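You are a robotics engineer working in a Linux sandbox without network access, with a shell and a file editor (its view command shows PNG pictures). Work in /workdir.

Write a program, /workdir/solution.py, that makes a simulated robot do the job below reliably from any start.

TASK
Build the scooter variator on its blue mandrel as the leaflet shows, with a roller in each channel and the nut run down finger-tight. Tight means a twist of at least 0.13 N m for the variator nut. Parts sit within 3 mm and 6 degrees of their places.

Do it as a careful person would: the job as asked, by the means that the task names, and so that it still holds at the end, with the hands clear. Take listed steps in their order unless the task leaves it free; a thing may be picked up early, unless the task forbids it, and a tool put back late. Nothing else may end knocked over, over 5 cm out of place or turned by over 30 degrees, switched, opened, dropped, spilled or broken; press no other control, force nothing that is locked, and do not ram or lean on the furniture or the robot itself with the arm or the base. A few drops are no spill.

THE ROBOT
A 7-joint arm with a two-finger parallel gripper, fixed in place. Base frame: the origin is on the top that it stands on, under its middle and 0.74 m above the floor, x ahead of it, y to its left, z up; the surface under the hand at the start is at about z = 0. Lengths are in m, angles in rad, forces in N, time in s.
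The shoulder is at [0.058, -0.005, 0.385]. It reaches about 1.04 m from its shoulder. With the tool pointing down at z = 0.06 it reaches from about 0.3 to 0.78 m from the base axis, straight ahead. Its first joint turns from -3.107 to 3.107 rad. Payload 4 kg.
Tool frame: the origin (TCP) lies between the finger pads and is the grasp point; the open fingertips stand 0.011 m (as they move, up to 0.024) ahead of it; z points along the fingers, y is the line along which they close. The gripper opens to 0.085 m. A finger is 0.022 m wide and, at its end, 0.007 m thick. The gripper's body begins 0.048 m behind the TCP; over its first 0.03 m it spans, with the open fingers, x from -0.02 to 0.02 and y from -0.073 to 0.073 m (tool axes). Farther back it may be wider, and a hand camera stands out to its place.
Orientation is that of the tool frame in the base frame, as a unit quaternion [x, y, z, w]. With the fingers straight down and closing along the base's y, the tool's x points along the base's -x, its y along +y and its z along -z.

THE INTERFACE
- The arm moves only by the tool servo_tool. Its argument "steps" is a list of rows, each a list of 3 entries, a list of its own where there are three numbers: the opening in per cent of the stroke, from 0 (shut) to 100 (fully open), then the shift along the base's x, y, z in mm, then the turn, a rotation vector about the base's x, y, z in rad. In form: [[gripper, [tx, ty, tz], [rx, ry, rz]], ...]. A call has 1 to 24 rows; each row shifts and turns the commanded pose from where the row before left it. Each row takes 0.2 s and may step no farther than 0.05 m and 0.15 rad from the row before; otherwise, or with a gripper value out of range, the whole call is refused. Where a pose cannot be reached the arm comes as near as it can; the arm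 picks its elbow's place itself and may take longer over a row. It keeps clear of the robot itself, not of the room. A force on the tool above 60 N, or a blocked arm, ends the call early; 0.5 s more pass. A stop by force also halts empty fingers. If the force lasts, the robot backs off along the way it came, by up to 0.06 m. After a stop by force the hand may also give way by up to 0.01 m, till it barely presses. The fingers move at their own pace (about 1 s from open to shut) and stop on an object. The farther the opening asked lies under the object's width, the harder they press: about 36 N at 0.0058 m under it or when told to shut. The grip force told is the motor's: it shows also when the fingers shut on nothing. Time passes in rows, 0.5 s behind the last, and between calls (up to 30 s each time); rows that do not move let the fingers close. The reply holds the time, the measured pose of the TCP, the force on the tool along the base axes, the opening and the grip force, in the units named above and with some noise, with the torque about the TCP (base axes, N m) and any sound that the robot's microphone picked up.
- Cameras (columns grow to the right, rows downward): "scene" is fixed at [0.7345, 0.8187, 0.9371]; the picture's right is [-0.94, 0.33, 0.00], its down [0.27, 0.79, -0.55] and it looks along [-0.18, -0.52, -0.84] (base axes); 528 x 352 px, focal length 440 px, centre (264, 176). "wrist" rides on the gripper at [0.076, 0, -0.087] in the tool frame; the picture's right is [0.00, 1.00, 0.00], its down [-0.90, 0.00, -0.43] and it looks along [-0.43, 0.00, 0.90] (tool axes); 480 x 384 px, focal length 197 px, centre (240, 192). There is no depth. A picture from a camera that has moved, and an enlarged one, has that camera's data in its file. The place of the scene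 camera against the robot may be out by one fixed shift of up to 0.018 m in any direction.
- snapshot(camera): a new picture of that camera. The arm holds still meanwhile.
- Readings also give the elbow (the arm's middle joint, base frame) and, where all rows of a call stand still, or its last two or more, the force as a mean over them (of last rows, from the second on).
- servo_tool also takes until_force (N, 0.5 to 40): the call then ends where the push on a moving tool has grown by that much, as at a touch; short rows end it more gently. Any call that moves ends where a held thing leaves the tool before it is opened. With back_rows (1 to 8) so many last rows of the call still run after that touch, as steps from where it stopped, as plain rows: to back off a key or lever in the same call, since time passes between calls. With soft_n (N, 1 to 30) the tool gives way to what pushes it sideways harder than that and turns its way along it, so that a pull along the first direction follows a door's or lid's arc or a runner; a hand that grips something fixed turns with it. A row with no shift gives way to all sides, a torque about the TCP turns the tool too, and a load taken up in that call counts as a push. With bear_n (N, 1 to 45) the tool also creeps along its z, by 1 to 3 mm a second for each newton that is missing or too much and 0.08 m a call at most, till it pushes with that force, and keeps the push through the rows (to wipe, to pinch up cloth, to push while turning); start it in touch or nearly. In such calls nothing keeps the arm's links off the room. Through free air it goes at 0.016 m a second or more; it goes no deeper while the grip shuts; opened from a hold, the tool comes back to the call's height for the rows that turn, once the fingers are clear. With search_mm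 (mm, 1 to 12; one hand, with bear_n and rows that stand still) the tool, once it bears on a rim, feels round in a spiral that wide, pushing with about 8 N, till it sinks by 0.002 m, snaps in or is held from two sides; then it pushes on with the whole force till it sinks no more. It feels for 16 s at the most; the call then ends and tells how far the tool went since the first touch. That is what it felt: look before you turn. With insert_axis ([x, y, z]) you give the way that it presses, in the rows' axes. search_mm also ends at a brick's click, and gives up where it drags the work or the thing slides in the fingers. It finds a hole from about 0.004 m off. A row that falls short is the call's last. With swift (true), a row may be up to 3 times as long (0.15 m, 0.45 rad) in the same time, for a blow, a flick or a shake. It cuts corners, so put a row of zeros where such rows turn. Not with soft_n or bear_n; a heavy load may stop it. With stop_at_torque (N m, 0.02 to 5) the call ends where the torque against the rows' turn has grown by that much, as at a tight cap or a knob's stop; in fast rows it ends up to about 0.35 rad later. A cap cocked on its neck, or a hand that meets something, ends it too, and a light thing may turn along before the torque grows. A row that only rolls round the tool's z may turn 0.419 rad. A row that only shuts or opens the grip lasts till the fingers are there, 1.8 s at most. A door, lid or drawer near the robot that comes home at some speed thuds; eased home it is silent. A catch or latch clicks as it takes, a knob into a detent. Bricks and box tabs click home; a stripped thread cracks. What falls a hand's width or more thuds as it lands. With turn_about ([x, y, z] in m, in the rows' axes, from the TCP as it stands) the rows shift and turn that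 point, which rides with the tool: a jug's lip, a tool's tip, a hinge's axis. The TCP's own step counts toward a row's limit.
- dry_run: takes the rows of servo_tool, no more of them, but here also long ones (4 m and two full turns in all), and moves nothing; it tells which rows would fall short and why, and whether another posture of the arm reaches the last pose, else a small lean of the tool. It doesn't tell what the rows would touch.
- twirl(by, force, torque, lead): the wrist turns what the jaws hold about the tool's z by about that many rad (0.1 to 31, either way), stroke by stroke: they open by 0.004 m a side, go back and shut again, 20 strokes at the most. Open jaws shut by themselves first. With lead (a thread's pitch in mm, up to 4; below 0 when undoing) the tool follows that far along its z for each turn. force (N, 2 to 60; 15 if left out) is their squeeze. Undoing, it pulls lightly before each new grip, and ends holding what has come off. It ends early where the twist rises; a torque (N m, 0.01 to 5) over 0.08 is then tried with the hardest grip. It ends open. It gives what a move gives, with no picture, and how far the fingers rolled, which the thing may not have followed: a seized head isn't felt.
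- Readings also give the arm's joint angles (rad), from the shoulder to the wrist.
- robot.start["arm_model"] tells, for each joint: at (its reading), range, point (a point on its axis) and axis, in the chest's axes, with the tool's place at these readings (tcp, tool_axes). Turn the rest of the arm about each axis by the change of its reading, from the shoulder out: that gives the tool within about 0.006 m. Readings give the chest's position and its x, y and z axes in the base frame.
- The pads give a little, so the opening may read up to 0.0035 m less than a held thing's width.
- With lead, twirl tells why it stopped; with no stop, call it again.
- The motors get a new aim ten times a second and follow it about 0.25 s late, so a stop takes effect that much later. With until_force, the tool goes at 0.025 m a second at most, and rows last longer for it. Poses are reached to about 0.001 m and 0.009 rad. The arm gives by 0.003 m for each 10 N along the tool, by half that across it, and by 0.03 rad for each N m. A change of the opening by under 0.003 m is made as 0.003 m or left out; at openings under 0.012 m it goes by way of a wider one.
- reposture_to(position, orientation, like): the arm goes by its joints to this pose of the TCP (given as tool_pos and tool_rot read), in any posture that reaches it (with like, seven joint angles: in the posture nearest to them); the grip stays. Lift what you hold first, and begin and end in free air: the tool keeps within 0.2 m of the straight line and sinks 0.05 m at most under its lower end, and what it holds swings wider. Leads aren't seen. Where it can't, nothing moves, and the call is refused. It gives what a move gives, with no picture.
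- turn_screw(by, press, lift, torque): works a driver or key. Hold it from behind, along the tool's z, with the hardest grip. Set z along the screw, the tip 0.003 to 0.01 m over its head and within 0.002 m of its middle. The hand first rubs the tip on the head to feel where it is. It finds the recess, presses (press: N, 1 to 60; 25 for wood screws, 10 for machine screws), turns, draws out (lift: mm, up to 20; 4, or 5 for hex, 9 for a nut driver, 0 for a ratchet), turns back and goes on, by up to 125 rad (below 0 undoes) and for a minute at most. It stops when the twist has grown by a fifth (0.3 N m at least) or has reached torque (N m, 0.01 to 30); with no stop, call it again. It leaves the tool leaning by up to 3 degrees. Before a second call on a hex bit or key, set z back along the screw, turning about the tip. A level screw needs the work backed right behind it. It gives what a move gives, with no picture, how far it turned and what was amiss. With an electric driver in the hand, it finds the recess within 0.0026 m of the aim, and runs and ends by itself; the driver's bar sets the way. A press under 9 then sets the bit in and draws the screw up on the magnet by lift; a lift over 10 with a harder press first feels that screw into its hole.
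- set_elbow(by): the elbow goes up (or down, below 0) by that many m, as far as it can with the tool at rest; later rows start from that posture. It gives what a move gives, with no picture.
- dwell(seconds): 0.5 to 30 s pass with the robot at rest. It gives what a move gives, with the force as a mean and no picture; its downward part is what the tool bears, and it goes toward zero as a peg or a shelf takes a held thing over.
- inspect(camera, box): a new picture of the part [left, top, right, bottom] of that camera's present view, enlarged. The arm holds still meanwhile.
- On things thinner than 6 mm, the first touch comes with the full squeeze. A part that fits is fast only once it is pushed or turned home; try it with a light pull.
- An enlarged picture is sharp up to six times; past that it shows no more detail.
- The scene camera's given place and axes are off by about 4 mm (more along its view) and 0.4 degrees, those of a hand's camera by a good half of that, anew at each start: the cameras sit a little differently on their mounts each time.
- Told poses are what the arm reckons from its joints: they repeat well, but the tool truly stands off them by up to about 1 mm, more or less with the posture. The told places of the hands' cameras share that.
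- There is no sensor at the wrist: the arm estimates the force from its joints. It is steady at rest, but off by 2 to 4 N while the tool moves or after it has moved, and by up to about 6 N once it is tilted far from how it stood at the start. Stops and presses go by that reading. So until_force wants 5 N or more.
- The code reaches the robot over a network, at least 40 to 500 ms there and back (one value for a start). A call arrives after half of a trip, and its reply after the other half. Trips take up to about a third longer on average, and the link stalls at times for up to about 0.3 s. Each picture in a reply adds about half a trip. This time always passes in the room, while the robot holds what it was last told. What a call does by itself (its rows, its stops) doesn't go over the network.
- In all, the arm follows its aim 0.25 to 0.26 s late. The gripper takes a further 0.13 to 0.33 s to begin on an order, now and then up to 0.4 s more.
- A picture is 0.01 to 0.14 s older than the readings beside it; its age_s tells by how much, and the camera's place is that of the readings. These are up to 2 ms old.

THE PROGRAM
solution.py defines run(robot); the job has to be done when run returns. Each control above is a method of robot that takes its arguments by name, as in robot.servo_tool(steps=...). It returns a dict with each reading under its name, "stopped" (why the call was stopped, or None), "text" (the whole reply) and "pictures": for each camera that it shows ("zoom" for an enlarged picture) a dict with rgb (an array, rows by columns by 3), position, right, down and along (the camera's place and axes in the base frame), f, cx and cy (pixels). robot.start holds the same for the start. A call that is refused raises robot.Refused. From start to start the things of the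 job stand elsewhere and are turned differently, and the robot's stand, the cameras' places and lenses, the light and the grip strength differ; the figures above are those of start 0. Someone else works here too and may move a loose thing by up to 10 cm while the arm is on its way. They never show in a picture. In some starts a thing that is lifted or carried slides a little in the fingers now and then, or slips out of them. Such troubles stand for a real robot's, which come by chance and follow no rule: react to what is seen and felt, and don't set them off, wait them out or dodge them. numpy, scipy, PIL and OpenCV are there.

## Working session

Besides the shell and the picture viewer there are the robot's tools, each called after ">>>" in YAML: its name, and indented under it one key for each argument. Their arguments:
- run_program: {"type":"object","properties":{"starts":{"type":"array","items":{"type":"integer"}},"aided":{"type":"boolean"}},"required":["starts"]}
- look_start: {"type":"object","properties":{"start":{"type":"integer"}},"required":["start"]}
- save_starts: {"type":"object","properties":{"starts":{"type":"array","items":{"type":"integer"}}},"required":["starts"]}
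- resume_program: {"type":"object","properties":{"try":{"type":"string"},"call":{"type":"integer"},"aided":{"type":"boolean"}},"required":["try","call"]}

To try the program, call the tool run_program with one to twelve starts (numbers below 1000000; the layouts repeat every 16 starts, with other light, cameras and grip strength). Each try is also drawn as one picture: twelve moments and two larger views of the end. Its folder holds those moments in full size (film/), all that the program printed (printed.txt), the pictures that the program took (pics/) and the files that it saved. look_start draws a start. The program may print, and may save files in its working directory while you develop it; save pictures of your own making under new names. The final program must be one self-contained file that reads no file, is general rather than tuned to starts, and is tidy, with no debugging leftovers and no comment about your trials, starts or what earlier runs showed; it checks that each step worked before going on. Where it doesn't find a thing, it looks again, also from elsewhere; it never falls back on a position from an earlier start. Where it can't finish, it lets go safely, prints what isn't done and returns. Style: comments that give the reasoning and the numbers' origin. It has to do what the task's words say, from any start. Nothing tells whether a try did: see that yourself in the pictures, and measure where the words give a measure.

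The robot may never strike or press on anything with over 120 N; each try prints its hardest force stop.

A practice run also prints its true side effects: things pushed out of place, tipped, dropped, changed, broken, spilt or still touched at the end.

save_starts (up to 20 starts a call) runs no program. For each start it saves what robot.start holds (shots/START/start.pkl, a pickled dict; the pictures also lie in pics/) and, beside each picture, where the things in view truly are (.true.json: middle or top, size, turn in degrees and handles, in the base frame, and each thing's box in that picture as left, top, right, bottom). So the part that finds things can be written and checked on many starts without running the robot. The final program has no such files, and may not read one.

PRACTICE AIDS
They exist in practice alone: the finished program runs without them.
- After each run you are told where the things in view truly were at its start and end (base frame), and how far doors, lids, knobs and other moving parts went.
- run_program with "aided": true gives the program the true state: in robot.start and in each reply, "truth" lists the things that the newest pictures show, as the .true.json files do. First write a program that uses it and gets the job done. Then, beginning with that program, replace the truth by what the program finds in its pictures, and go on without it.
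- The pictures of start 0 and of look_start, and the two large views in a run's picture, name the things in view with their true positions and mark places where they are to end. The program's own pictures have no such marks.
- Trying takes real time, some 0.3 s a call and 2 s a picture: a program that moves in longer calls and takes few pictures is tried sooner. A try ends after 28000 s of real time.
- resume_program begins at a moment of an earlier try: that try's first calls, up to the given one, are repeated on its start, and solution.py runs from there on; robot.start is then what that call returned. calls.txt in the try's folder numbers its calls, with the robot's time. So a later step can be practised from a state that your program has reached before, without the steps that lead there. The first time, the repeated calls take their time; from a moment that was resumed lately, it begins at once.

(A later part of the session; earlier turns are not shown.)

```bash
cd /workdir && sed -n 1,290p src/70_job.py
```

```text
# ---------------------------------------------------------------------------------------------
# Getting about, looking, taking and putting down
# ---------------------------------------------------------------------------------------------

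TRAVEL_HEIGHTS = (0.23, 0.31, 0.4)   # of the TCP: over the shaft, or if need be over a leaflet
CARRY = 0.062            # under a carried part; the tallest loose one is 42 mm high
CARRY_STEP = 0.012       # per row, or 0.06 m/s
STACK = 0.061            # the radius of the built variator, with 3 mm to spare
BY_STACK = 0.12          # from the shaft; what is lost nearer than this may land on the stack
HOVER = 0.045            # the last look at a part is taken from so far over the grip
TOUCH = 7.0              # N; the force estimate wanders by up to 4 N in a move
DETOUR = 4.0             # the cost of setting a part down and taking it anew
SURE = 0.5               # the share of its edges that a part has to show
ON_BENCH = (0.01, 0.01, 0.0004, 0.004, 0.004, 0.3)      # spreads of a fit: x, y, z and turns
ASLANT = (0.01, 0.01, 0.001, 0.1, 0.1, 0.3)
ANYHOW = (0.01, 0.01, 0.01, 0.3, 0.3, 0.3)
IN_HAND = (0.003, 0.003, 0.002, 0.05, 0.05, 0.05)


class Hand:
    """The arm and its camera, with what is known of the bench."""

    def __init__(self, robot):
        self.arm = Arm(robot)
        self.eye, self.bench = Eye(self.arm), Bench()
        self.mandrel = None
        self.built = []          # (part, pose) of all that sits on the mandrel
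        self.held = None         # a Fit in the tool frame
        self.grip = None
        self.balked = []         # tool poses of grips that came to nothing
        self.rests = {}          # for shim and washer: their place on the rails, and the rails
        self.left_at = None      # where the part that is wanted was last let go of or lost

    def pose_of(self, part):
        return next((pose for other, pose in self.built if other is part), None)

    def stack_top(self):
        return max((pose.p[2] + part.height for part, pose in self.built), default=0.024)

    def on_stack(self, point):
        return flat_distance(point, self.mandrel.p) < STACK and point[2] > 0.034

    def outward(self, point):
        """The level direction from the shaft to a point at or under the rim of what is built
        on it; None for any other point."""
        near = self.pose_of(FINNED) and flat_distance(point, self.mandrel.p) < STACK + 0.025
        return heading(bearing(point - self.mandrel.p)) if near and not self.on_stack(point) else None

    def fixed(self):
        return [(MANDREL, self.mandrel), *self.built] if self.mandrel else []

    def bodies(self):
        """The mandrel and what is built on it, as convex bodies with 3 mm to spare."""
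        if not self.mandrel:
            return []
        plate = self.mandrel.apply(box_corners((-0.064, -0.047, 0), (0.064, 0.047, 0.012)))
        stack = [pose.apply(drum(np.zeros(3), part.radius + 0.003, part.height))
                 for part, pose in self.built]
        return [plate, drum(self.mandrel.p, 0.011, 0.15), *stack]

    def obstacles(self, spare=None, under=False):
        """What the hand has to clear on its way down to the bench, but for the part spared.
        under leaves free the room below the stack, for a hand that comes from the side."""
        if spare and self.on_stack(spare.middle):
            return self.fixed()
        things = [(MANDREL, self.mandrel)] if self.mandrel else []
        things += [(cylinder(part.radius, pose.p[2] + part.height, pose.p[2] if under else -0.1),
                    upright(pose.p * LEVEL))
                   for part, pose in self.built if part not in (ROLLER, GUIDE)]
        for sighting in self.bench.sightings:
            if not spare or flat_distance(sighting.p, spare.middle) > spare.part.radius + 0.004:
                radius = sighting.kind.radius + (0.002 if sighting.kind is ROLLER else 0)
                things.append((cylinder(radius, sighting.height), upright(sighting.p * LEVEL)))
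        return things

    def crowding(self, tool, width, things):
        """0 where the hand has ample room, more where it has less, infinite where it would touch."""
        points = tool.apply(hand_points(width))
        if points[:, 2].min() < 0 or self.arm.posture(tool) is None:
            return np.inf
        gap, cost = 1.0, 0.0
        if self.bench.gaps:
            gap = self.bench.gap(points) - 0.002
            if gap <= 0:
                gap, cost = self.bench.gap(points, leaning=True) - 0.002, 3.0
        for part, pose in things:
            near = points[points[:, 2] < pose.p[2] + part.height + 0.012]
            if gap > 0 and len(near) and flat_distance(tool.p, pose.p) < 0.4:
                gap = min(gap, part.distance(pose.local(near)).min() - 0.0005)
        return cost + 2 * max(1 - gap / 0.012, 0) ** 2 if gap > 0 else np.inf

    def awkwardness(self, tool):
        """A small cost for postures far from the plain one."""
        yaw, tilt = tool_angles(tool.R)
        return 0.3 * (wrap(yaw - self.arm.polar(tool.p)[1]) / np.pi) ** 2

    def within_reach(self, tool):
        above = self.arm.overhead(tool, TRAVEL_HEIGHTS[0])
        return bool(above) and self.arm.posture(tool) is not None and self.arm.reaches(tool)

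    def bulk(self):
        """Points on the hand and on what it holds, in the tool frame."""
        load = [self.held.pose.apply(self.held.part.corners)] if self.held else []
        return np.vstack([hand_points(self.arm.width), *load])

    def passes(self, tool, margin=0.015):
        """Whether the hand and what it holds are over the loose parts and clear of all else."""
        points = tool.apply(self.bulk())
        low = points[points[:, 2] < MANDREL.height + margin]
        return (points[:, 2].min() > CARRY - 0.012
                and (not self.bench.gaps or self.bench.gap(points, leaning=True) > 0.01)
                and all((part.distance(pose.local(low)) > margin).all()
                        for part, pose in self.fixed()))

    def can_swing(self, tool):
        joints = self.arm.posture(tool)
        return joints is not None and all(map(self.passes, self.arm.way_to(joints)))

    def creep(self, goal):
        """Goes level and slowly toward the goal while the way is free. Returns whether it was."""
        stops, way = [self.arm.aim], (goal.p - self.arm.aim.p) * LEVEL
        count, last = int(np.linalg.norm(way) / CARRY_STEP) + 1, self.arm.posture(self.arm.aim)
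        for _ in range(count):
            tool = stops[-1].shifted(way / count)
            joints = self.arm.posture(tool)
            # Joints that would have to jump are near the wrist's singular pose.
            if (last is None or joints is None or np.abs(joints - last).max() > 0.15
                    or not self.passes(tool, 0.008)):
                del stops[max(len(stops) - 3, 1):]       # leaves room to turn the hand
                break
            stops, last = [*stops, tool], joints
        if flat_distance(stops[0].p, stops[-1].p) > 0.001:
            self.go(stops[-1], step=CARRY_STEP)
        return len(stops) > count

    def carry(self, goal):
        """Takes the held part toward the goal low and slowly, so that it won't fall hard or roll
        far if it slips, and climbs only as it must: over the stack, or over the shaft. Returns
        whether it has come over the goal."""
        under = -min((self.bulk() @ pose.R[2]).min() for pose in (self.arm.aim, goal))
        over_stack = max(self.stack_top() + 0.012, goal.p[2] - under)
        turned = False
        for level in (CARRY, CARRY, over_stack, MANDREL.height + 0.016):
            if self.arm.aim.p[2] > level + under + 0.05:
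                continue
            self.rise(level + under)
            there = self.creep(goal)
            tool = Pose(self.arm.aim.p, goal.R)
            if not turned and self.can_swing(tool):
                self.arrive(self.arm.swing(tool), tool)
                turned = True
            if there and turned:
                return True
        return False

    def travel(self, goal):
        """Straight up, across by the joints and straight down to the goal."""
        if self.held and self.carry(goal):
            return self.go(goal)
        above = None
        for height in TRAVEL_HEIGHTS:
            above = self.arm.overhead(goal, height) or above
            if not above:
                raise Setback("the place is out of reach")
            self.rise(height)
            if self.can_swing(above):
                break
        self.arrive(self.arm.swing(above), above)
        if np.linalg.norm(above.p - goal.p) > 0.001:
            self.go(goal)

    def rise(self, height, step=0.03):
        tool = self.arm.aim
        if tool.p[2] < height - 0.005:
            self.go(self.arm.overhead(tool, height) or tool.shifted(UP * (height - tool.p[2])),
                    step=step)

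    def go(self, goal, step=0.03):
        self.arrive(self.arm.move(goal, step=step), goal)

    def arrive(self, stopped, goal):
        log('  go t', self.arm.reading['time'], 'miss', (self.arm.tool.p - goal.p) / MM, Rotation.from_matrix((self.arm.tool.inverse() @ goal).R).magnitude() / DEG, 'j', self.arm.joints, 'z', goal.p[2], stopped or '')  # dbg
        if self.held and not self.holding():
            raise Setback("it slipped out")
        if stopped:
            raise Setback(stopped)

    def lower(self, goal, force=TOUCH):
        """Moves gently toward the goal till something is touched. Returns the height left."""
        stopped = self.arm.move(goal, step=0.005, until_force=force)  # dbg
        log('  lower', (stopped or '')[:60], 'miss', (self.arm.tool.p - goal.p) / MM, self.arm.reading['ft_force'])  # dbg
        #: self.arm.move(goal, step=0.005, until_force=force)
        self.arrive(None, goal)
        return self.arm.tool.p[2] - goal.p[2]

    def holding(self):
        """The pads give by up to 3.5 mm; empty jaws go on shutting."""
        return self.arm.width > self.grip.width - 0.004

    def view(self, point, slant, distance, side=0.0):
        """Brings the camera to see the point from that distance, about so far from the vertical,
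        and if it can from that side (0 is the robot's)."""
        azimuth, things = self.arm.polar(point)[1], self.obstacles()
        options = []
        for swing, tilt, off in itertools.product(range(-135, 136, 45), range(-25, 46, 10), (0, 14, 28)):
            R = tool_axes(azimuth + swing * DEG, tilt * DEG)
            angle = (tilt + off) * DEG - CAMERA_DIP
            along = np.sin(angle) * heading(azimuth + swing * DEG) - np.cos(angle) * UP
            wanted = np.sin(slant) * heading(azimuth + side) - np.cos(slant) * UP
            cost = 5 * np.linalg.norm(along - wanted) + abs(swing) / 200 + abs(tilt - 10) / 100 + off / 100
            options.append((cost, Pose(point - distance * along - R @ CAMERA_AT, R)))
        for _, tool in sorted(options, key=lambda option: option[0]):
            if self.crowding(tool, self.arm.width, things) < 0.01 and self.within_reach(tool):
                return self.travel(tool)
        raise Setback("there is no room to look at it")

    def glance(self):
        picture = self.eye.wide()
        self.bench.sight(picture, self.bodies())
        return picture

    def sweep(self, azimuth, spread, twist=0.0):
        """Takes overlapping pictures from 0.52 m up, in three arcs about the robot."""
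        pictures = []
        for ring, (radius, tilt, step) in enumerate(((0.33, 0, 32), (0.47, 11, 22), (0.61, 24, 17))):
            count = int(spread * (1 - 0.2 * ring) / (step * DEG) + 0.5)
            for k in range(-count, count + 1)[::1 - 2 * (ring % 2)]:
                at = azimuth + k * step * DEG + twist / 3
                R = tool_axes(at + twist, tilt * DEG)
                tool = Pose(self.arm.at_polar(radius, at, 0.52) - R @ CAMERA_AT, R)
                if self.within_reach(tool):
                    with suppress(Setback):      # a picture from short of the aim will do as well
                        self.travel(tool)
                    pictures.append(self.glance())
        return pictures

    def look_round_mandrel(self):
        """What lies close to the stack is hidden by it from most sides."""
        for side in (0, 1.3, 2.6, -2.6, -1.3):
            with suppress(Setback):
                self.view(self.mandrel.p + 0.03 * UP, 25 * DEG, 0.36, side)
                self.glance()

    def measure(self, picture, part, near):
        """Fits the part, lying in any of its ways, within 16 mm of a point."""
        fits = [Fit(part, upright(near))]
        for rank, stance in enumerate(stances(part)):
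            seen_at = picture.on_plane(picture.project(near), stance.apply(part.middle)[2])
            start = stance.shifted(seen_at * LEVEL)
            if MANDREL.distance(self.mandrel.local([*seen_at[:2], 0.004])[None]) < 0:
                start = start.shifted(PLATE_TOP * UP)
            for guess in search(picture, part, lying_ways(part, start), 0.016, self.fixed()):
                fit = refine([picture], part, guess, ON_BENCH, self.fixed())
                fit.worth -= 0.1 * abs(fit.worth) * (rank > 0)
                fits.append(fit)
        level = best_fit(fits)
        if part in (DOG, FINNED, SLIDING, RAMP) and level.share < 0.85:
            # A disc that has fallen may lean on whatever it fell on.
            guesses = [part.stance(turn(heading(side) * lean * DEG) @ level.pose.R)
                       .shifted(level.middle * LEVEL)
                       for side in np.arange(0, 360, 45) * DEG for lean in (6, 12, 19)]
            for guess in search(picture, part, guesses, 0.012, self.fixed()):
                fit = refine([picture], part, guess, ASLANT, self.fixed())
                fit.worth -= 0.15 * abs(fit.worth)
                fits += [fit] * (fit.pose.lean > 3 * DEG)
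        return best_fit(fits)

    def locate(self, part, picture, point, reach, side):
        """Fits a part that may have fallen on or against something, in any attitude. Its matches
        in one picture slide along the line of sight till they match in a second one, too."""
        self.view(point, 35 * DEG, 0.26, side)
        pictures, fits = [picture, self.eye.close(point, reach + part.radius + 0.01)], []
        attitudes = [pose.R for stance in stances(part) for pose in lying_ways(part, stance)]
        attitudes += list(Rotation.random(300, random_state=0).as_matrix())     # 15 degrees apart
        guesses = [Pose(point - R @ part.middle, R) for R in attitudes]
        twins = [pose.apply(part.corners) for other, pose in self.built if other is part]
        for first, second in (pictures, pictures[::-1]):
            hue = self.bench.hue_mask(first, part) & ~first.silhouette(twins)
            within = ndimage.binary_dilation(ndimage.binary_opening(hue, iterations=2), iterations=6)
            for guess in search(first, part, guesses, reach, keep=12, within=within):
                sight = unit(guess.apply(part.middle) - first.camera.p)
                slid = [guess.shifted(sight * depth * MM) for depth in np.arange(-30, 31, 1.5)]
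                for pose in search(second, part, slid, 0.001, keep=1):
                    # Which edges show depends on the pose, so it is fitted twice.
                    pose = refine(pictures, part, pose, ANYHOW, self.fixed()).pose
                    fits.append(refine(pictures, part, pose, ANYHOW, self.fixed()))
        fit = best_fit([fit for fit in fits if self.plausible(pictures, fit)])
        for shown in pictures: dbg('locate', shown, fit or best_fit(fits), self.fixed(), bool(fit), fit and fit.pose.lean / DEG)  # dbg
```

```bash
cd /workdir && sed -n 290,543p src/70_job.py
```

```text
        for shown in pictures: dbg('locate', shown, fit or best_fit(fits), self.fixed(), bool(fit), fit and fit.pose.lean / DEG)  # dbg
        return fit

    def plausible(self, pictures, fit):
        """Whether the fit has edges and hue enough, and lies in neither the bench nor the stack."""
        part, corners = fit.part, fit.pose.apply(fit.part.corners)
        # A few edges that peep out from behind the stack prove nothing.
        edges = fit.share > 0.58 and fit.worth > 0.06 * part.spacing * len(part.points)
        # From above, glare bleaches the polished shim. But the finned face's hub has its shape.
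        hue = part is SHIM and not self.on_stack(fit.middle) or any(
            self.bench.hue_share(picture, fit, self.fixed()) > 0.3 for picture in pictures)
        sunk = min(other.distance(pose.local(corners)).min() for other, pose in self.fixed())
        return edges and hue and min(sunk, corners[:, 2].min()) > -0.003

    def look_on_stack(self, part, height, side):
        """Returns the part's fit and the picture if it lies on the stack or the plate, or hangs
        on the shaft, within 30 mm of that height."""
        point = np.array([*self.mandrel.p[:2], height])
        reach = STACK if self.pose_of(FINNED) else 0.08      # to the plate's corners
        self.view(point, 10 * DEG, 0.26, side + np.pi)
        picture = self.eye.close(point, reach + 0.015)
        fit = self.locate(part, picture, point, reach, side)
        # Beside the stack lie other parts too, so a fit there has to be beyond doubt.
        return (fit, picture) if fit and (self.on_stack(fit.middle) or fit.share > 0.75) else None

    def examine(self, part, sighting, side):
        """Looks closely at a sighting. Returns the part's fit and the picture if that is it."""
        slant, outward = 15 * DEG, self.outward(sighting.p)
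        if outward is not None:
            slant, side = 30 * DEG, bearing(-outward) - self.arm.polar(sighting.p)[1] + wrap(side) / 4
        self.view(sighting.p, slant, 0.33, side)
        self.glance()
        if sighting not in self.bench.sightings:
            return None
        picture = self.eye.close(sighting.p, part.radius + 0.03)
        fit = self.measure(picture, part, sighting.p)
        rivals = [self.measure(picture, other, sighting.p) for other in LOOKS if other is not part
                  and misfit(other, sighting.features) < misfit(part, sighting.features) + 8]
        dbg('find', picture, fit, self.fixed(), fit.worth / part.spacing / len(part.points), [(r.part.name, round(float(r.share), 2)) for r in rivals])  # dbg
        # The other kits, which have like parts, begin about 0.4 m from the mandrel.
        far = flat_distance(fit.middle, self.mandrel.p)
        if self.left_at is not None:
            far = min(far, 0.3 + flat_distance(fit.middle, self.left_at))
            if part.radius < 0.03 and max(each.share for each in (fit, *rivals)) < 0.8:
                tumbled = self.locate(part, picture, sighting.p, 0.02, side + 0.8)
                if tumbled and tumbled.share > max(0.65, *(each.share for each in (fit, *rivals))):
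                    return tumbled, picture
        sure = fit.share > np.interp(far, [0.3, 0.5], [0.58, 0.75])
        if sure and self.plausible([picture], fit) and best_fit([fit, *rivals]) is fit:
            return fit, picture
        return None

    def find(self, part):
        """Returns the part's fit and the picture that this came from."""
        for round_ in range(4):
            tried, near = [], self.mandrel.p if self.left_at is None else self.left_at
            if self.left_at is not None and (round_ or flat_distance(near, self.mandrel.p) < BY_STACK):
                # A ring that cocks does so at the shaft's taper, 0.124 m up.
                height = 0.124 if round_ % 2 else self.stack_top() - 0.005
                with suppress(Setback):
                    if found := self.look_on_stack(part, height, 1.3 * (-1) ** (round_ // 2)):
                        return found
            while len(tried) < 4 + 2 * round_:
                sighting = next((s for s in self.bench.candidates(part, near) if s not in tried), None)
                if not sighting:
                    break
                tried.append(sighting)
                with suppress(Setback):
                    if found := self.examine(part, sighting, 2.0 * (round_ + sighting.setbacks)):
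                        self.bench.claim(found[0])
                        return found
                sighting.setbacks += 1
            self.look_round_mandrel()
            self.sweep(self.arm.polar(self.mandrel.p)[1], (55 + 15 * round_) * DEG, (-1) ** round_ * 0.5)
        raise GiveUp(f"no {part.name} was found")

    def choose_grip(self, fit, further, rest=()):
        """The best grip that has room. further gives the cost of building the part in from a
        grip; where that can't be done, the grip only serves to set the part down elsewhere."""
        outward, ways, rated = self.outward(fit.middle), [], []
        if outward is None or flat_distance(fit.middle, self.mandrel.p) > STACK + fit.part.radius:
            ways.append((HOVER * UP, [0], [*self.obstacles(fit), *rest]))
        if outward is not None:      # from under the stack's rim the way leads out sideways
            ways.append((0.04 * outward + 0.03 * UP, np.linspace(0, 1, 5),
                         [*self.obstacles(fit, under=True), *rest]))
        for grip in sorted(grips(fit), key=self.plain_cost):
            cost, crowding = self.plain_cost(grip), np.inf
            if len(rated) >= 6 and cost > rated[5][0]:
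                break
            if self.crowding(grip.tool, grip.width, ways[-1][2]) == np.inf:
                continue
            for (way, stations, things), play in itertools.product(ways, (0.012, 0.006)):
                tight = 0.5 * (play < 0.01) + max(
                    self.crowding(grip.tool.shifted(way * k), grip.width + play, things)
                    for k in stations)
                if tight < crowding:
                    crowding, grip.opening, grip.way_out = tight, grip.width + play, way
            if crowding == np.inf:
                continue
            if grip.turn_over is None:
                onward = further(grip)
                if onward == np.inf:
                    grip.turn_over, onward = 0.0, DETOUR
                cost += onward
            rated = sorted([*rated, (cost + crowding, grip)], key=lambda pair: pair[0])
        for cost, grip in rated:
            if self.within_reach(grip.tool):
                log('  grip', 'cost', cost, 'yaw/tilt', wrap(tool_angles(grip.tool.R)[0] - self.arm.polar(grip.tool.p)[1]) / DEG, tool_angles(grip.tool.R)[1] / DEG, 'open', grip.opening, 'turn', grip.turn_over, 'r', self.arm.polar(grip.tool.p)[0])  # dbg
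                return grip
            self.balked.append(grip.tool)
        return None

    def plain_cost(self, grip):
        tilt = tool_angles(grip.tool.R)[1]
        cost = grip.cost + self.awkwardness(grip.tool)
        cost += 3 * sum(flat_distance(tool.p, grip.tool.p) < 0.015
                        and np.linalg.norm(tool.R - grip.tool.R) < 0.4 for tool in self.balked)
        if grip.turn_over:
            return cost + abs(abs(tilt) - 45 * DEG)
        return cost + (tilt / (30 * DEG)) ** 2 + DETOUR * (grip.turn_over is not None)

    def look_closer(self, fit):
        """From just over the part, its size also tells whether it lies on a rack, 5 to 8 mm up."""
        part = fit.part
        picture = self.eye.close(fit.middle, part.radius + 0.015)

        def fits(lift, spread):
            guesses = search(picture, part, [fit.pose.shifted(lift * UP)], 0.006, self.fixed(), keep=2)
            return [refine([picture], part, guess, spread, self.fixed()) for guess in guesses]

        raised = [new for new in fits(0.006, ASLANT) if new.middle[2] > fit.middle[2] + 0.004]
        again = best_fit(fits(0, ASLANT if slant_of(part, fit.pose).any() else ON_BENCH) + raised)
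        dbg('hover', picture, again, self.fixed(), again and (again.middle - fit.middle) / MM)  # dbg
        if not again or again.share < 0.6:
            raise Setback("it isn't where it was")
        return again

    def take(self, fit, grip):
        """Looks again from just over the part, grips it and lifts it."""
        part = fit.part
        self.balked.append(grip.tool)        # till it has worked
        self.arm.set_width(grip.opening)
        self.travel(grip.tool.shifted(grip.way_out))
        again = self.look_closer(fit)
        change = again.pose @ fit.pose.inverse()
        if part.period == 0 and abs(fit.pose.R[2, 2]) > 0.7:
            tool = grip.tool.shifted(again.middle - fit.middle)
        else:
            tool = grip.tool.turned(change.yaw * UP, fit.middle).shifted(again.middle - fit.middle)
        self.go(tool.shifted(0.6 * grip.way_out))
        if self.lower(tool.shifted(-grip.press * UP)) > grip.press + 0.0013:
            raise Setback("the fingers met something")
        self.grip = grip
        self.arm.set_width(0.0)
        log('  closed', self.arm.width / MM, 'for', grip.width / MM, self.arm.reading['grip_force'])  # dbg
        if not grip.least - 0.004 < self.arm.width < grip.width + 0.0015:
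            raise Setback("the fingers didn't close on it")
        if grip.least < grip.width:
            grip.width = self.arm.width
        self.balked.pop()
        self.bench.forget(again.middle, part.radius + 0.004)
        pose = self.arm.tool.inverse() @ righted(part, again.pose)
        self.held = Fit(part, pose.shifted([0, -pose.apply(part.middle)[1], 0]))
        lifted = self.arm.aim.shifted(grip.way_out)
        self.go(self.arm.overhead(lifted, 0.0) or lifted, step=0.012)

    def look_in_hand(self):
        """Measures how the part sits between the fingers, where it may have slid or swung."""
        part, tool = self.held.part, self.arm.tool
        expected = tool @ self.held.pose
        middle, across = expected.apply(part.middle), tool.R[:, 1]
        picture = self.eye.close(middle, part.radius + 0.01)
        slid = [expected.shifted(-UP * depth * MM) for depth in range(-4, 15)]
        guesses = [expected, *search(picture, part, slid, 0.0008, self.fixed()),
                   *search(picture, part, [expected], 0.006, self.fixed(), keep=2)]
        fit = None
        for then in (lambda pose: [pose.turned(across * angle * DEG, tool.apply(0.02 * UP))
                                   for angle in range(-18, 19, 3)], partial(spun, part), None):
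            fits = [refine([picture], part, guess, IN_HAND, self.fixed()) for guess in guesses]
            # Whatever else it does, it stays midway between the jaws.
            fit = best_fit([fit for fit in fits if abs((fit.middle - tool.p) @ across) < 0.0014] + [fit] * bool(fit))
            if then:
                guesses = search(picture, part, then(fit.pose if fit else expected), 0.002, self.fixed(), keep=2)
        if not fit or fit.share < 0.35:
            dbg('hand', picture, best_fit(fits), self.fixed(), 'FAILED')  # dbg
            raise Setback("it can't be made out in the fingers")
        # One picture tells distance only by size, good to 0.15 mm of the radius. So along the
        # line of sight, what was known before counts too; the height only if it hasn't slid.
        sight, moved = fit.middle - picture.camera.p, fit.middle - middle
        has_slid = abs(np.cross(unit(sight), moved) @ across) > 0.0012
        pull = sight / np.array([0.0007, 0.0007, 0.005 if has_slid else 0.0003]) ** 2
        pose = fit.pose.shifted(-sight * (pull @ moved) / (pull @ sight + (part.radius / 0.00015) ** 2))
        change = picture.tool.inverse() @ pose
        dbg('hand', picture, fit, self.fixed(), (change.apply(part.middle) - self.held.middle) / MM, Rotation.from_matrix(change.R @ self.held.pose.R.T).as_rotvec() / DEG, 'SLID' * bool(has_slid))  # dbg
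        self.held = Fit(part, change)
        return picture

    def let_go(self):
        self.arm.set_width(self.grip.width + 0.004)
        self.held = None

    def clear_places(self, tilt):
        """Tool poses of that tilt for setting the held part on the bench, roomy and near ones first."""
        part, held, things, spots = self.held.part, self.held.pose, self.obstacles(), []
        if part in self.rests:       # it is gripped best from there
            place, rails = self.rests[part]
            tools = [upright(place, yaw) @ held.inverse() for yaw in np.arange(0, 360, 10) * DEG]
            rated = [(self.crowding(tool, self.grip.width + 0.005, things + rails)
                      + self.awkwardness(tool), tool) for tool in tools]
            yield from (tool for cost, tool in sorted(rated, key=lambda pair: pair[0])
                        if cost < np.inf and self.within_reach(tool))
        azimuth = self.arm.polar(self.mandrel.p)[1]
        for radius, swing in itertools.product(np.arange(0.32, 0.66, 0.03), np.arange(-0.9, 0.9, 0.06)):
            spot = self.arm.at_polar(radius, azimuth + swing, 0.005)
            # Tall things stand off farther, since the hand is wider than its fingers.
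            room = min(self.bench.gap(spot[None]), self.bench.gap(spot[None] + 0.07 * UP) - 0.07,
                       flat_distance(spot, self.mandrel.p) - 0.11,
                       *(other.distance(pose.local(spot[None]))[0] for other, pose in things))
            if room > part.radius + 0.01:
                far = sum(flat_distance(spot, to) for to in (self.mandrel.p, self.arm.aim.p))
                spots.append((min(room - part.radius, 0.05) - 0.05 * (far + abs(radius - 0.5)), spot))
        for _, spot in sorted(spots, key=lambda option: -option[0]):
            for swing in (0, np.pi / 2, -np.pi / 2):
                R = tool_axes(self.arm.polar(spot)[1] + swing, tilt)
                # Whichever is lower, the part or the fingertips, comes down on the bench.
                points = np.vstack([held.apply(part.corners), hand_points(self.grip.width)])
                tool = Pose([*(spot - R @ self.held.middle)[:2], -(points @ R[2]).min()], R)
                if (self.crowding(tool.shifted(0.001 * UP), self.grip.width + 0.005, things) < 1
                        and self.within_reach(tool)):
                    yield tool

    def handy(self, tool):
        """Whether the held part, let go of in that pose, could be taken in a proper grip."""
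        things = self.obstacles()
        return any(grip.turn_over != 0 and self.crowding(grip.tool, grip.opening, things) < 2
                   and self.arm.overhead(grip.tool, TRAVEL_HEIGHTS[0])
                   for grip in grips(Fit(self.held.part, tool @ self.held.pose)))

    def put_aside(self):
        """Sets the held part down where there is room all round, turned over if its grip says
        so. Failing that, it goes back to where it came from."""
        part, tilt = self.held.part, tool_angles(self.grip.tool.R)[1] + (self.grip.turn_over or 0)
        places, spare = itertools.tee(itertools.islice(self.clear_places(tilt), 24))
        tool, way_out = next(filter(self.handy, places), None) or next(spare, None), HOVER * UP
        if not tool:
            tool, way_out = self.grip.tool, self.grip.way_out
            self.balked.append(tool)
        log('  aside', tool.p, tool_angles(tool.R)[1] / DEG)  # dbg
        self.travel(tool.shifted(way_out))
        self.lower(tool.shifted(-0.002 * UP))
        self.left_at = (self.arm.tool @ self.held.pose).apply(part.middle)
        self.bench.add(Sighting(self.left_at, np.array(LOOKS[part][:4]), 1.0))
        self.let_go()
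        self.go(tool.shifted(way_out), step=0.012)
```

```bash
cd /workdir && cat src/80_job.py; cat dev/hooks.py build.sh
```

```text
# ---------------------------------------------------------------------------------------------
# The job
# ---------------------------------------------------------------------------------------------

# How high over the bench each part's underside sits when it is built in: the mandrel's shoulder
# and then the parts' lengths. The sliding face goes round the boss.
SEATS = {DOG: 0.0245, FINNED: 0.034, SHIM: 0.065, BOSS: 0.067, SLIDING: 0.067, RAMP: 0.098,
         COLLAR: 0.115, WASHER: 0.127, NUT: 0.1365}
NUT_TRAVEL = 0.007       # from the start of the thread, where the nut comes to rest, to the washer
# In the sliding face's frame: a roller at the inner end of its channel, and a guide on its post.
ROLLER_SEAT = Pose([0.0277, 0.0075, 0.021], turn([np.pi / 2, 0, 0]))
GUIDE_SEAT = Pose([0.04715, 0, 0.0269])
ON_SHAFT = (0.0005, 0.0005, 0.0003, 0.002, 0.002, 0.05)      # spreads of a fit
THREAD_PITCH = 1.25      # mm; from the turns that it takes to the washer
NUT_TORQUE = 0.25        # N m; about twice the 0.13 that is asked for


class Job(Hand):
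    """The steps of the leaflet."""

    def __init__(self, robot):
        super().__init__(robot)
        self.bias = np.zeros(3)      # from where the shaft is seen to where it is felt

    def find_mandrel(self):
        """Looks for the blue plate, first where the scene camera is aimed."""
        scene = told_camera(self.arm.robot.start["pictures"]["scene"])
        azimuth = self.arm.polar(scene.p - scene.R[:, 2] * scene.p[2] / scene.R[2, 2])[1]
        for swing in (0, 0.4, -0.4, -0.8, 0.8, 0.2, -0.2, -1.2, 1.2):
            R = tool_axes(azimuth + swing, 12 * DEG)
            tool = Pose(self.arm.at_polar(0.46, azimuth + swing, 0.52) - R @ CAMERA_AT, R)
            if not self.within_reach(tool):
                continue
            with suppress(Setback):
                self.travel(tool)
            picture, cell = self.eye.wide(), 0.002
            self.bench.chroma = BENCH_CHROMA
            self.bench.learn_colour([picture], (0.2, 0.12, 0.08))
            origin = picture.camera.p[:2] - 250 * cell
            colour = picture.on_grid(picture.chroma - self.bench.chroma, origin, cell, 500, 0.009)
            labels, count = ndimage.label(ndimage.binary_closing(Bench.hues(colour)["blue"], iterations=6))
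            fits = []
            for label in range(1, count + 1):
                cells = np.argwhere(labels == label)[:, ::-1].astype(np.float32)
                if 0.005 < len(cells) * cell ** 2 < 0.014:         # the plate covers 0.011 m^2
                    guess = upright([*(origin + np.array(cv2.minAreaRect(cells)[0]) * cell), 0])
                    if picture.shows(drum(guess.p, 0.05, 0.03)).all():
                        fits += [refine([picture], MANDREL, pose, (0.01, 0.01, 0.01, 0.01, 0.01, 1))
                                 for pose in search(picture, MANDREL, spun(MANDREL, guess), 0.015)]
            fit = best_fit(fits)
            dbg('mandrel', picture, fit, (), len(fits))  # dbg
            if fit and fit.share > SURE:
                return upright(fit.pose.p * LEVEL, fit.pose.yaw)
        raise GiveUp("the mandrel wasn't found")

    def map_bench(self, pictures):
        self.bench.sightings = []
        for picture in pictures:
            picture.camera = picture.told @ self.eye.mount
            self.bench.sight(picture, self.bodies())
        self.bench.chart(pictures, self.bodies())

    def calibrate_camera(self):
        """Looks at the mandrel with the hand turned every way, from near and far."""
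        azimuth, pictures, fits = self.arm.polar(self.mandrel.p)[1], [], []
        aim = self.mandrel.p + MANDREL.middle
        for swing, tilt, distance in ((0, 25, 0.27), (70, 25, 0.35), (140, 0, 0.28), (100, 0, 0.22),
                                      (0, 0, 0.35), (0, -15, 0.22), (-100, 0, 0.22), (-140, 0, 0.28),
                                      (-70, 25, 0.35), (0, 10, 0.23)):
            R = tool_axes(azimuth + swing * DEG, tilt * DEG)
            tool = Pose(aim - R @ (CAMERA_AT + distance * self.eye.told.R[:, 2]), R)
            if self.crowding(tool, STROKE, self.obstacles()) > 0 or not self.within_reach(tool):
                continue
            with suppress(Setback):
                self.travel(tool)
            picture = self.eye.close(aim, 0.085)
            fit = best_fit([refine([picture], MANDREL, pose, (0.01, 0.01, 0.01, 0.01, 0.01, 0.1))
                            for pose in search(picture, MANDREL, [self.mandrel], 0.02)])
            dbg('calib', picture, fit, (), '')  # dbg
            if fit and fit.share > SURE:
                pictures.append(picture)
                fits.append(fit)
        if len(fits) < 4:
            raise GiveUp("the mandrel can't be made out")
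        self.eye.mount, self.mandrel = calibrate(pictures, fits)
        log('mount', self.eye.mount.p / MM, Rotation.from_matrix(self.eye.mount.R).as_rotvec() / MM, 'mandrel', self.mandrel.p / MM, self.mandrel.yaw / DEG, len(fits))  # dbg

    def get_bearings(self):
        self.mandrel = self.find_mandrel()
        pictures = self.sweep(self.arm.polar(self.mandrel.p)[1], 55 * DEG)
        self.bench.learn_colour(pictures, (0.08, 0.08))
        self.map_bench(pictures)
        self.calibrate_camera()
        self.map_bench(pictures)
        dbg_map(self)  # dbg

    def identify(self, sighting):
        """The fit of the small part that was sighted, or None."""
        kinds = sorted((ROLLER, GUIDE, BOSS, COLLAR, NUT), key=partial(misfit, features=sighting.features))
        return next((found[0] for part in kinds if misfit(part, sighting.features) < 16
                     and (found := self.examine(part, sighting, 0.0))), None)

    def move_aside(self, fit):
        """Returns whether the part could be taken and set down where there is room."""
        grip = self.choose_grip(fit, lambda grip: 0.0)
        if grip:
            self.take(fit, grip)
            self.put_aside()
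        return bool(grip)

    def make_room(self):
        """The stack will overhang the plate: small parts that it would box in are moved first."""
        stack = [(part, upright(self.mandrel.p + SEATS[part] * UP)) for part in (FINNED, SLIDING, RAMP)]
        for sighting in self.bench.near(self.mandrel.p, STACK + 0.045):
            with suppress(Setback):
                if fit := self.identify(sighting):
                    self.built = stack
                    later = self.choose_grip(fit, lambda grip: 0.0)
                    self.built = []
                    log('ROOM', fit.part.name, flat_distance(fit.middle, self.mandrel.p) / MM, later and later.turn_over)  # dbg
                    if not later or later.turn_over == 0:
                        self.move_aside(fit)
            self.recover()

    def free(self, fit):
        """Moves the nearest small neighbour of a part that the fingers can't get at."""
        left_at, self.left_at = self.left_at, None
        for sighting in self.bench.near(fit.middle, fit.part.radius + 0.07):
            with suppress(Setback):
                if flat_distance(sighting.p, fit.middle) < fit.part.radius + 0.004:
                    sighting.setbacks += 2       # its own; a twin with more room comes first
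                elif (neighbour := self.identify(sighting)) and self.move_aside(neighbour):
                    break
            self.recover()
        self.left_at = left_at

    def follow_turn(self, pictures):
        """The sliding face and the ramp plate turn freely on the shaft: measures how they stand."""
        centre = self.mandrel.p
        for part in filter(self.pose_of, (RAMP, SLIDING)):
            others = [(other, pose) for other, pose in self.fixed() if other is not part]
            covered = others + ([(self.held.part, self.arm.tool @ self.held.pose)] if self.held else [])
            yaws, spread = self.pose_of(part).yaw + np.arange(-6, 6.1, 1.5) * DEG, ON_SHAFT
            if part is RAMP and self.pose_of(GUIDE):     # guides cover its notches and tie it on
                yaws, spread = [self.pose_of(SLIDING).yaw], (*ON_SHAFT[:5], 0.002)
            at = [*centre[:2], self.mandrel.p[2] + SEATS[part]]
            fit = best_fit([refine(pictures, part, upright(at, yaw), spread, covered, (4, 3, 2))
                            for yaw in yaws])
            dbg('turn', pictures[-1], fit, covered, wrap(fit.pose.yaw - self.pose_of(part).yaw) / DEG, (fit.pose.p - self.mandrel.p) / MM)  # dbg
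            if fit.share > SURE:
                centre = fit.pose.p
                self.built = [*others[1:], (part, upright(centre, fit.pose.yaw))]

    def leaflet_yaw(self):
        """The leaflet's view from above has one post over the middle of the plate's far side."""
        across = self.mandrel.R[:, 1]
        return bearing(across * np.sign(across @ (self.mandrel.p - self.arm.shoulder)))

    def seats(self, part):
        """The poses in which the part may be built in next."""
        if part in (ROLLER, GUIDE):
            angles = range(30, 360, 60) if part is ROLLER else range(0, 360, 120)
            seats = [self.pose_of(SLIDING) @ upright([0, 0, 0], angle * DEG)
                     @ (ROLLER_SEAT if part is ROLLER else GUIDE_SEAT) for angle in angles]
            return [seat for seat in seats if all(flat_distance(seat.p, pose.p) > 0.015
                                                  for other, pose in self.built if other is part)]
        if part is SLIDING:
            yaws = self.leaflet_yaw() + np.arange(3) * 120 * DEG
        elif part is RAMP:
            yaws = self.pose_of(SLIDING).yaw + np.arange(3) * 120 * DEG
        else:
            yaws = self.mandrel.yaw + np.arange(11, 360, 30) * DEG
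        # Washer and nut have only 1 mm of play, about the arm's own error. So the shaft's place is
        # taken from the ramp plate, as last seen from where the hand is now.
        axis = (self.pose_of(RAMP) or self.mandrel).p
        return [upright([*axis[:2], self.mandrel.p[2] + SEATS[part]], yaw) for yaw in yaws]

    def placings(self, part, held, width):
        """For a part held so: (cost, its seat, the tool's pose to let go in), best first."""
        options = []
        for seat in self.seats(part):
            if part is ROLLER:
                # The fingers are too wide for the channel: they stop 1.5 mm over its ribs and as
                # far from the hub, and the roller drops in.
                outward, tools = seat.R[:, 0], []
                tips = seat.apply(part.middle) + 0.0028 * outward + 0.0025 * UP
                for swing in (0, np.pi):
                    tool = fingertips_at(tips, seat.yaw + swing, 0.0, width)
                    off = (tips - (tool @ held).apply(part.middle)) * LEVEL
                    tools.append(tool.shifted(off - min(off @ outward, 0.001) * outward))
            else:
                tools = [seat @ held.inverse()]
            for tool in tools:
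                points, fall = self.mandrel.local(tool.apply(hand_points(width))), 0.0
                points = points[np.hypot(points[:, 0], points[:, 1]) < 0.02]
                # The palm must not come down on the shaft; the part slides the rest of the way.
                while len(points) and MANDREL.distance(points + fall * UP).min() < 0.0012:
                    fall += 0.002
                tool = tool.shifted((fall + 0.002 * (fall > 0)) * UP)
                cost = self.crowding(tool, width + 0.005, []) + self.awkwardness(tool) + 10 * fall
                if part in (ROLLER, GUIDE) and fall or self.arm.posture(tool.shifted(0.1 * UP)) is None:
                    cost = np.inf
                options.append((cost, seat, tool))
        return sorted(options, key=lambda option: option[0])

    def fetch(self, part):
        """Ends holding the part so that it can be built in."""
        for _ in range(5):
            fit, picture = self.find(part)
            pose, rails = righted(part, fit.pose), self.rails_under(fit, picture)

            def further(grip):
                held = grip.tool.inverse() @ pose
                if part is NUT and abs(tool_angles(grip.tool.R)[1]) > 1 * DEG:
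                    return np.inf        # it is run down by turning about the tool's own axis
                if part in self.rests and not rails:
                    return np.inf        # held by its very edge, it would swing on the shaft
                # In the fingers, a guide shows its place better from the slot's side.
                blind = part is GUIDE and held.R[0, 0] < 0
                return self.placings(part, held, grip.width)[0][0] + 0.6 * blind

            grip = self.choose_grip(fit, further, rails)
            if not grip:
                self.free(fit)
                raise Setback("there is no room for the fingers")
            self.take(fit, grip)
            if grip.turn_over is None:
                return
            self.put_aside()
        raise Setback("it doesn't come to lie right")

    def rails_under(self, fit, picture):
        """Shim and washer lie on two rails, which the fingers have to stay beside."""
        if fit.part not in (SHIM, WASHER) or abs(fit.pose.p[2] - REST_HEIGHT) > 0.002:
            return []
        cover = [(fit.part, fit.pose)]
        guesses = spun(REST, upright(fit.pose.p * LEVEL))
        rest = best_fit([refine([picture], REST, pose, ON_BENCH, cover)
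                         for pose in search(picture, REST, guesses, 0.003, cover)])
        dbg('rest', picture, rest, cover, rest.pose.yaw / DEG)  # dbg
        self.rests[fit.part] = fit.pose.p, [(REST, rest.pose)]
        return [(REST, rest.pose)]

    def put_in(self):
        """Lowers the held part into its place. Returns that place."""
        part, on_shaft = self.held.part, self.held.part in SEATS
        _, seat, tool = min(self.placings(part, self.held.pose, self.grip.width), key=lambda option: (
            option[0] + 5 * flat_distance(option[1].p, self.arm.aim.p)))
        entry = self.mandrel.p[2] + MANDREL.height if on_shaft else seat.p[2] + 0.015
        nudge = self.bias * on_shaft

        def at_height(tool, z):
            return tool.shifted(UP * (z - (tool @ self.held.pose).p[2]))

        self.travel(at_height(tool, entry + 0.012))
        for attempt in range(5):
            picture, here = self.look_in_hand(), self.arm.aim
            if self.pose_of(SLIDING):
                self.follow_turn([picture, self.eye.close(self.mandrel.p + 0.1 * UP, 0.06)])
            _, seat, placing = min(
                self.placings(part, self.held.pose, self.grip.width), key=lambda option: (
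                    np.linalg.norm(option[2].R - here.R) + 100 * flat_distance(option[2].p, here.p)))
            # A ring that has missed the shaft was tipped up on the side where the shaft is. With
            # no such hint, the aim goes round from the third try on. The arm errs by about 1 mm.
            lean, grope = (self.arm.tool @ self.held.pose).R[:, 2] * LEVEL, 0.0
            if attempt and on_shaft and np.linalg.norm(lean) > 2 * DEG:
                nudge = nudge - 0.0008 * unit(lean)
            elif attempt > 1:
                grope = 0.001 * heading(attempt * 2.5)
            tool = placing.shifted(nudge + grope)
            force = TOUCH if part is NUT else min(10 + 3 * attempt, 20) + 5 * (part is GUIDE)
            self.go(at_height(tool, entry + 0.005))
            if (part is GUIDE and not self.pose_of(GUIDE)
                    and self.lower(at_height(tool, entry - 0.0055), force) < 0.0015):
                # Once on its post, the first guide turns the sliding face to match the notch.
                lag = wrap(self.pose_of(RAMP).yaw - self.pose_of(SLIDING).yaw, RAMP.period)
                tool = tool.turned(lag * UP, self.mandrel.p)
                self.go(at_height(tool, entry - 0.0065))
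            # What can be led all the way is pressed on its seat; the arm gives 2 mm at 7 N.
            press = 0.002 * ((tool @ self.held.pose).p[2] < seat.p[2] + 1e-4)
            left = self.lower(tool.shifted(-press * UP), force) - press
            log('  reached', ((self.arm.tool @ self.held.pose).p[2] - seat.p[2]) / MM, 'over seat; left', left / MM)  # dbg
            if left < 0.002 + 0.002 * (part is NUT):
                if part is GUIDE:
                    self.turn_back(tool)
                elif on_shaft:
                    self.learn_bias(part, tool.p - placing.p, self.arm.tool.p - tool.p)
                return seat
            self.go(at_height(self.arm.aim, entry + 0.012), step=0.01)
        raise Setback("it won't go into its place")

    def learn_bias(self, part, nudge, pull):
        """A bore has 0.3 mm of play, so the shaft pulls the hand to where it truly stands. Not
        all of the pull is taken over, since the arm also misses by 0.3 mm in free air."""
        self.bias = (nudge + 0.7 * pull) * LEVEL
        if part is RAMP:         # from now on the aim goes by the stack as it is seen
            self.bias -= (self.pose_of(SLIDING).p - self.mandrel.p) * LEVEL
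        log('  bias', self.bias / MM)  # dbg

    def turn_back(self, tool):
        """Each touch turns the sliding face a little. The seated guide leads it back."""
        post = bearing((tool @ self.held.pose).p - self.pose_of(SLIDING).p)
        drift = wrap(post - self.leaflet_yaw(), SLIDING.period)
        log('  drift', drift / DEG)  # dbg
        if abs(drift) > 1.2 * DEG:       # a millimetre at the post; less is lost in the play
            self.go(tool.turned(-drift * UP, self.mandrel.p))

    def back_off(self):
        """Straight up till the fingertips are over the shaft."""
        self.rise(MANDREL.height + 0.045, step=0.015)

    def check(self, part, seat):
        """Looks for the part in its seat, from aslant, where height shows, and if need be from a
        second side. A roller or guide may be in any free seat. Returns its pose if it is there."""
        middle, small = seat.apply(part.middle), part in (ROLLER, GUIDE)
        side = seat.yaw + np.pi - self.arm.polar(middle)[1] if small else 0.0
        spread = (0.001, 0.001, 0.002, 0.05, 0.05, 0.05) if small else (0.0005, 0.0005, 0.003, 0.01, 0.01, 0.1)
        for swing in (0, 1.2, -1.2):
            try:
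                self.view(middle, (20 if part is ROLLER else 35) * DEG, 0.24, side + swing)
            except Setback:
                continue
            picture, fits = self.eye.close(middle, part.radius + 0.02), []
            if small:
                self.follow_turn([picture, self.eye.close(self.mandrel.p + 0.1 * UP, 0.06)])
            for place in self.seats(part) if small else [seat]:
                lifts = [0] if part is ROLLER else np.arange(-3, 21, 1.5)
                guesses = [place.shifted(UP * lift * MM) for lift in lifts]
                if not small:
                    guesses = [turned for guess in guesses for turned in spun(part, guess)]
                fits += [(refine([picture], part, guess, spread, self.fixed()), place)
                         for guess in search(picture, part, guesses, 0.001, self.fixed())]
            if fits: dbg('check', picture, max(fits, key=lambda pair: pair[0].worth)[0], self.fixed(), np.array([self.bench.hue_share(picture, f, self.fixed()) for f, _ in fits][:3]))  # dbg
            # An empty channel has edges much like a roller's, and a hub like the shim's, but not
            # their hue. The thin shim fills about a third of its outline with it.
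            fits = [(fit, place) for fit, place in fits if fit.share > SURE
                    and self.bench.hue_share(picture, fit, self.fixed()) > 0.15]
            if fits:
                fit, place = max(fits, key=lambda pair: pair[0].worth)
                log('  off', (fit.middle - place.apply(part.middle)) / MM, fit.pose.yaw / DEG)  # dbg
                if np.linalg.norm(fit.middle - place.apply(part.middle)) < 0.003:
                    return upright(place.p, fit.pose.yaw) if part in (SLIDING, RAMP) else place
        return None

    def recover(self):
        """Sets down what is still held, or else frees the fingers, and goes up."""
        for _ in range(3):
            with suppress(Setback):
                if self.held and self.holding():
                    self.back_off()
                    self.put_aside()
                elif self.held:
                    # The first place to look for what has slipped out is right below.
                    self.left_at = self.arm.tool.p * LEVEL
                    if flat_distance(self.left_at, self.mandrel.p) > 0.07:
                        self.bench.add(Sighting(self.left_at, np.array(LOOKS[self.held.part][:4]), 1e-3))
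                    self.held = None
                if not self.arm.opening:
                    self.arm.set_width(max(self.arm.width + 0.006, 0.02))
                self.back_off()
                return self.arm.set_width(STROKE)
        raise GiveUp("the arm can't get clear")

    def build_in(self, part):
        self.left_at = None
        for attempt in range(10):
            log('==', part.name, attempt, 't', self.arm.reading['time'])  # dbg
            try:
                self.fetch(part)
                seat = self.put_in()
                self.let_go()
                self.left_at = seat.p
            except Setback as setback:
                print(f"{part.name}: {setback}")
                log('SETBACK', setback, 'at', self.arm.tool.p / MM)  # dbg
                # What slips out over the mandrel may well have fallen into its place.
                here, seat = self.arm.tool.p, None
                if self.held and not self.holding() and flat_distance(here, self.mandrel.p) < BY_STACK:
                    seat = min(self.seats(part), key=lambda seat: flat_distance(seat.p, here))
            self.recover()
            place = seat and self.check(part, seat)
            if place:
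                return self.built.append((part, place))
        raise GiveUp(f"the {part.name} couldn't be built in")

    def run_nut_down(self):
        """Turns the nut till the twist has risen to the torque in two goes in a row, and makes
        sure that this was on the washer."""
        start = self.built.pop()[1]
        home, left = start.shifted(-NUT_TRAVEL * UP), NUT_TRAVEL
        width = GRIP_WIDTHS[NUT] * MM + 0.008
        for _ in range(3):
            with suppress(Setback):
                self.arm.set_width(width)
                tight, yaw = 0, self.arm.polar(home.p)[1]
                tips = home.p + FINGER_FLOORS[NUT][0] * MM * UP
                self.travel(fingertips_at(tips + 0.03 * UP, yaw, 0.0, width))
                for _ in range(8):
                    yaw = tool_angles(self.arm.aim.R)[0]
                    if self.lower(fingertips_at(tips + left * UP, yaw, 0.0, width)) > 0.002:
                        raise Setback("the fingers met something")
                    reply = self.arm.call("twirl", by=15.0, force=15.0, torque=NUT_TORQUE, lead=THREAD_PITCH)
                    log('twirl', reply['time'], np.array(reply['tool_pos']) / MM, reply['fingers rolled'], reply['stopped'])  # dbg
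                    left = max(left - reply["fingers rolled"] / (2 * np.pi) * THREAD_PITCH * MM, 0)
                    tight = tight + 1 if "torque asked" in (reply["stopped"] or "") else 0
                    if tight == 2:
                        break
            self.recover()
            if tight == 2 and self.check(NUT, home):
                return self.built.append((NUT, home))
        raise GiveUp("the nut doesn't go down tight")

    def stand_clear(self):
        """Ends with empty fingers, high over the bench."""
        with suppress(Setback, GiveUp):
            if self.mandrel:
                self.recover()
            self.rise(TRAVEL_HEIGHTS[1])


ORDER = [DOG, FINNED, SHIM, BOSS, SLIDING, *[ROLLER] * 6, RAMP, *[GUIDE] * 3, COLLAR, WASHER, NUT]


def run(robot):
    job, steps = Job(robot), [f"fit the {part.name}" for part in ORDER] + ["run the nut down"]
    try:
        job.get_bearings()
        job.make_room()
        for part in ORDER:
            job.build_in(part)
            steps.pop(0)
        job.run_nut_down()
        print("The variator is built and its nut is tight.")
    except GiveUp as reason:
        print(f"Not finished, as {reason}. Still to do: {', '.join(steps)}.")
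    job.stand_clear()


# ---- development hooks ----
import time as _time
_N = [0]
def _fmt(x):
    if isinstance(x, np.ndarray): return '[' + ' '.join('%.1f' % v if abs(v) >= 1 or v == 0 else '%.2f' % v for v in x.ravel()) + ']'
    if isinstance(x, (float, np.floating)): return '%.3g' % x if abs(x) < 100 else '%.0f' % x
    return str(x)
def log(*a):
    with open('log.txt', 'a') as f: f.write(' '.join(_fmt(x) for x in a) + '\n')
def dbg(tag, pic, fit, others, *extra):
    import pickle
    _N[0] += 1
    name = 'd%03d_%s_%s' % (_N[0], tag, fit.part.name.split()[0] if fit else 'none')
    im = pic.rgb.astype(np.uint8).copy()
    if fit:
        P, T = visible_edges(pic, fit.part, fit.pose, others)
        if len(P):
            px, n = edge_normals(pic, fit.pose, P, T); o, su = match_edges(pic, px, n, 3)
            for u, a, b in zip(px, o, su):
                cv2.circle(im, (int(round(u[0])), int(round(u[1]))), 1, (0, 255, 0) if b > 0.5 and abs(a) < 1.6 else (255, 0, 255), -1)
    cv2.imwrite(name + '.jpg', im[..., ::-1])
    pickle.dump(dict(jpg=cv2.imencode('.png', pic.rgb.astype(np.uint8))[1], told=(pic.told.p, pic.told.R), camera=(pic.camera.p, pic.camera.R), tool=(pic.tool.p, pic.tool.R), f=pic.f, centre=pic.centre, width=pic.width,
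                     fit=fit and (fit.part.name, fit.pose.p, fit.pose.R), others=[(p.name, w.p, w.R) for p, w in others]), open(name + '.pkl', 'wb'))
    log(' ', name, *((fit.share, 'at', fit.middle / MM) if fit else ()), *extra)
def dbg_map(job):
    B = job.bench
    im = cv2.applyColorMap((np.sqrt(B.heights / WALL) * 255).astype(np.uint8), cv2.COLORMAP_JET)
    im = cv2.resize(im, None, fx=2, fy=2, interpolation=cv2.INTER_NEAREST)
    for x in B.sightings: cv2.circle(im, tuple(np.round((x.p[:2] - B.ORIGIN) / B.CELL * 2).astype(int).tolist()), int(x.kind.radius / B.CELL * 2), (255, 255, 255), 1)
    cv2.imwrite('map.png', im[::-1][60:760, 250:880])
    log('sightings', [(s.kind.name.split()[0], int(s.p[0] / MM), int(s.p[1] / MM)) for s in B.sightings])
import pickle as _pk, zlib as _zl, io as _io
_CALLS = [0]
_call0 = Arm.call
def _call(self, control, **a):
    _CALLS[0] += 1
    return _call0(self, control, **a)
Arm.call = _call
_PARTS = {p.name: p for p in LOOKS}
def _plain(p): return (p.p, p.R)
_build0 = Job.build_in
def _build(self, part):
    B = self.bench
    st = dict(calls=_CALLS[0], n=_N[0], opening=self.arm.opening, mandrel=_plain(self.mandrel), built=[(p.name, _plain(w)) for p, w in self.built],
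              mount=_plain(self.eye.mount), told=_plain(self.eye.told), raw={k: self.eye.raw[k] for k in ('f', 'cx', 'cy')}, chroma=B.chroma,
              gaps=[g.astype(np.float16) for g in B.gaps], sightings=[s.__dict__ for s in B.sightings])
    open('state_%02d.bin' % len(self.built), 'wb').write(_zl.compress(_pk.dumps(st)))
    log('STATE', len(self.built), 'call', _CALLS[0])
    return _build0(self, part)
Job.build_in = _build
def _resume(start):
    """Goes on from the case in /workdir/cases.json whose time matches."""
    import json
    cases = json.load(open('/workdir/cases.json'))
    case = min(cases, key=lambda c: abs(c['time'] - start['time']))
    st = _pk.loads(_zl.decompress(open(case['state'], 'rb').read()))
    first = _pk.load(open('/workdir/shots/%d/start.pkl' % (case['start'] % 16), 'rb'))
    for key in ('arm_model', 'chest position'): start.setdefault(key, first[key])
    log('RESUME', case)
    def eye_init(self, arm):
        self.arm, self.raw, self.told, self.mount = arm, dict(st['raw'], rgb=np.zeros((384, 480, 3))), Pose(*st['told']), Pose(*st['mount'])
    Eye.__init__ = eye_init
    def bearings(self):
        _CALLS[0] = case['call']; _N[0] = 500
        self.arm.opening, self.mandrel = min(100.0, 100 * self.arm.width / STROKE), Pose(*st['mandrel'])
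        self.built = [(_PARTS[n], Pose(*w)) for n, w in st['built']]
        B = self.bench; B.chroma = st['chroma']; B.gaps = [g.astype(np.float32) for g in st['gaps']]
        B.heights = Bench.LEVELS[np.minimum((B.gaps[0] <= 0).sum(0), len(Bench.LEVELS) - 1)]
        for d in st['sightings']:
            s = Sighting(0, 0, 0); s.__dict__.update(d); B.sightings.append(s)
        self.resumed = case
    Job.get_bearings = bearings
    Job.make_room = lambda self: None
    del ORDER[:len(st['built'])]
    if case.get('parts'):
        del ORDER[case['parts']:]
        Job.run_nut_down = lambda self: None
    if case.get('left_at'):
        fetch0 = Job.fetch
        def fetch(self, part):
            if 'left_at' in case:
                self.left_at = np.array(case.pop('left_at')) * [1, 1, 0]
                if flat_distance(self.left_at, self.mandrel.p) > 0.07:
                    self.bench.add(Sighting(self.left_at, np.array(LOOKS[part][:4]), 1e-3))
            return fetch0(self, part)
        Job.fetch = fetch
_run0 = run
def run(robot):
    if robot.start['time'] > 1: _resume(robot.start)
    return _run0(robot)
#!/bin/sh
# ./build.sh        -> development build (with logs)
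# ./build.sh final  -> the tidy final program
cd /workdir
if [ "$1" = final ]; then cat src/*.py | grep -v '# dbg$' | sed 's/#: //' > solution.py
else cat src/*.py dev/hooks.py $1 > solution.py; fi
python -m py_compile solution.py && wc -l solution.py
```

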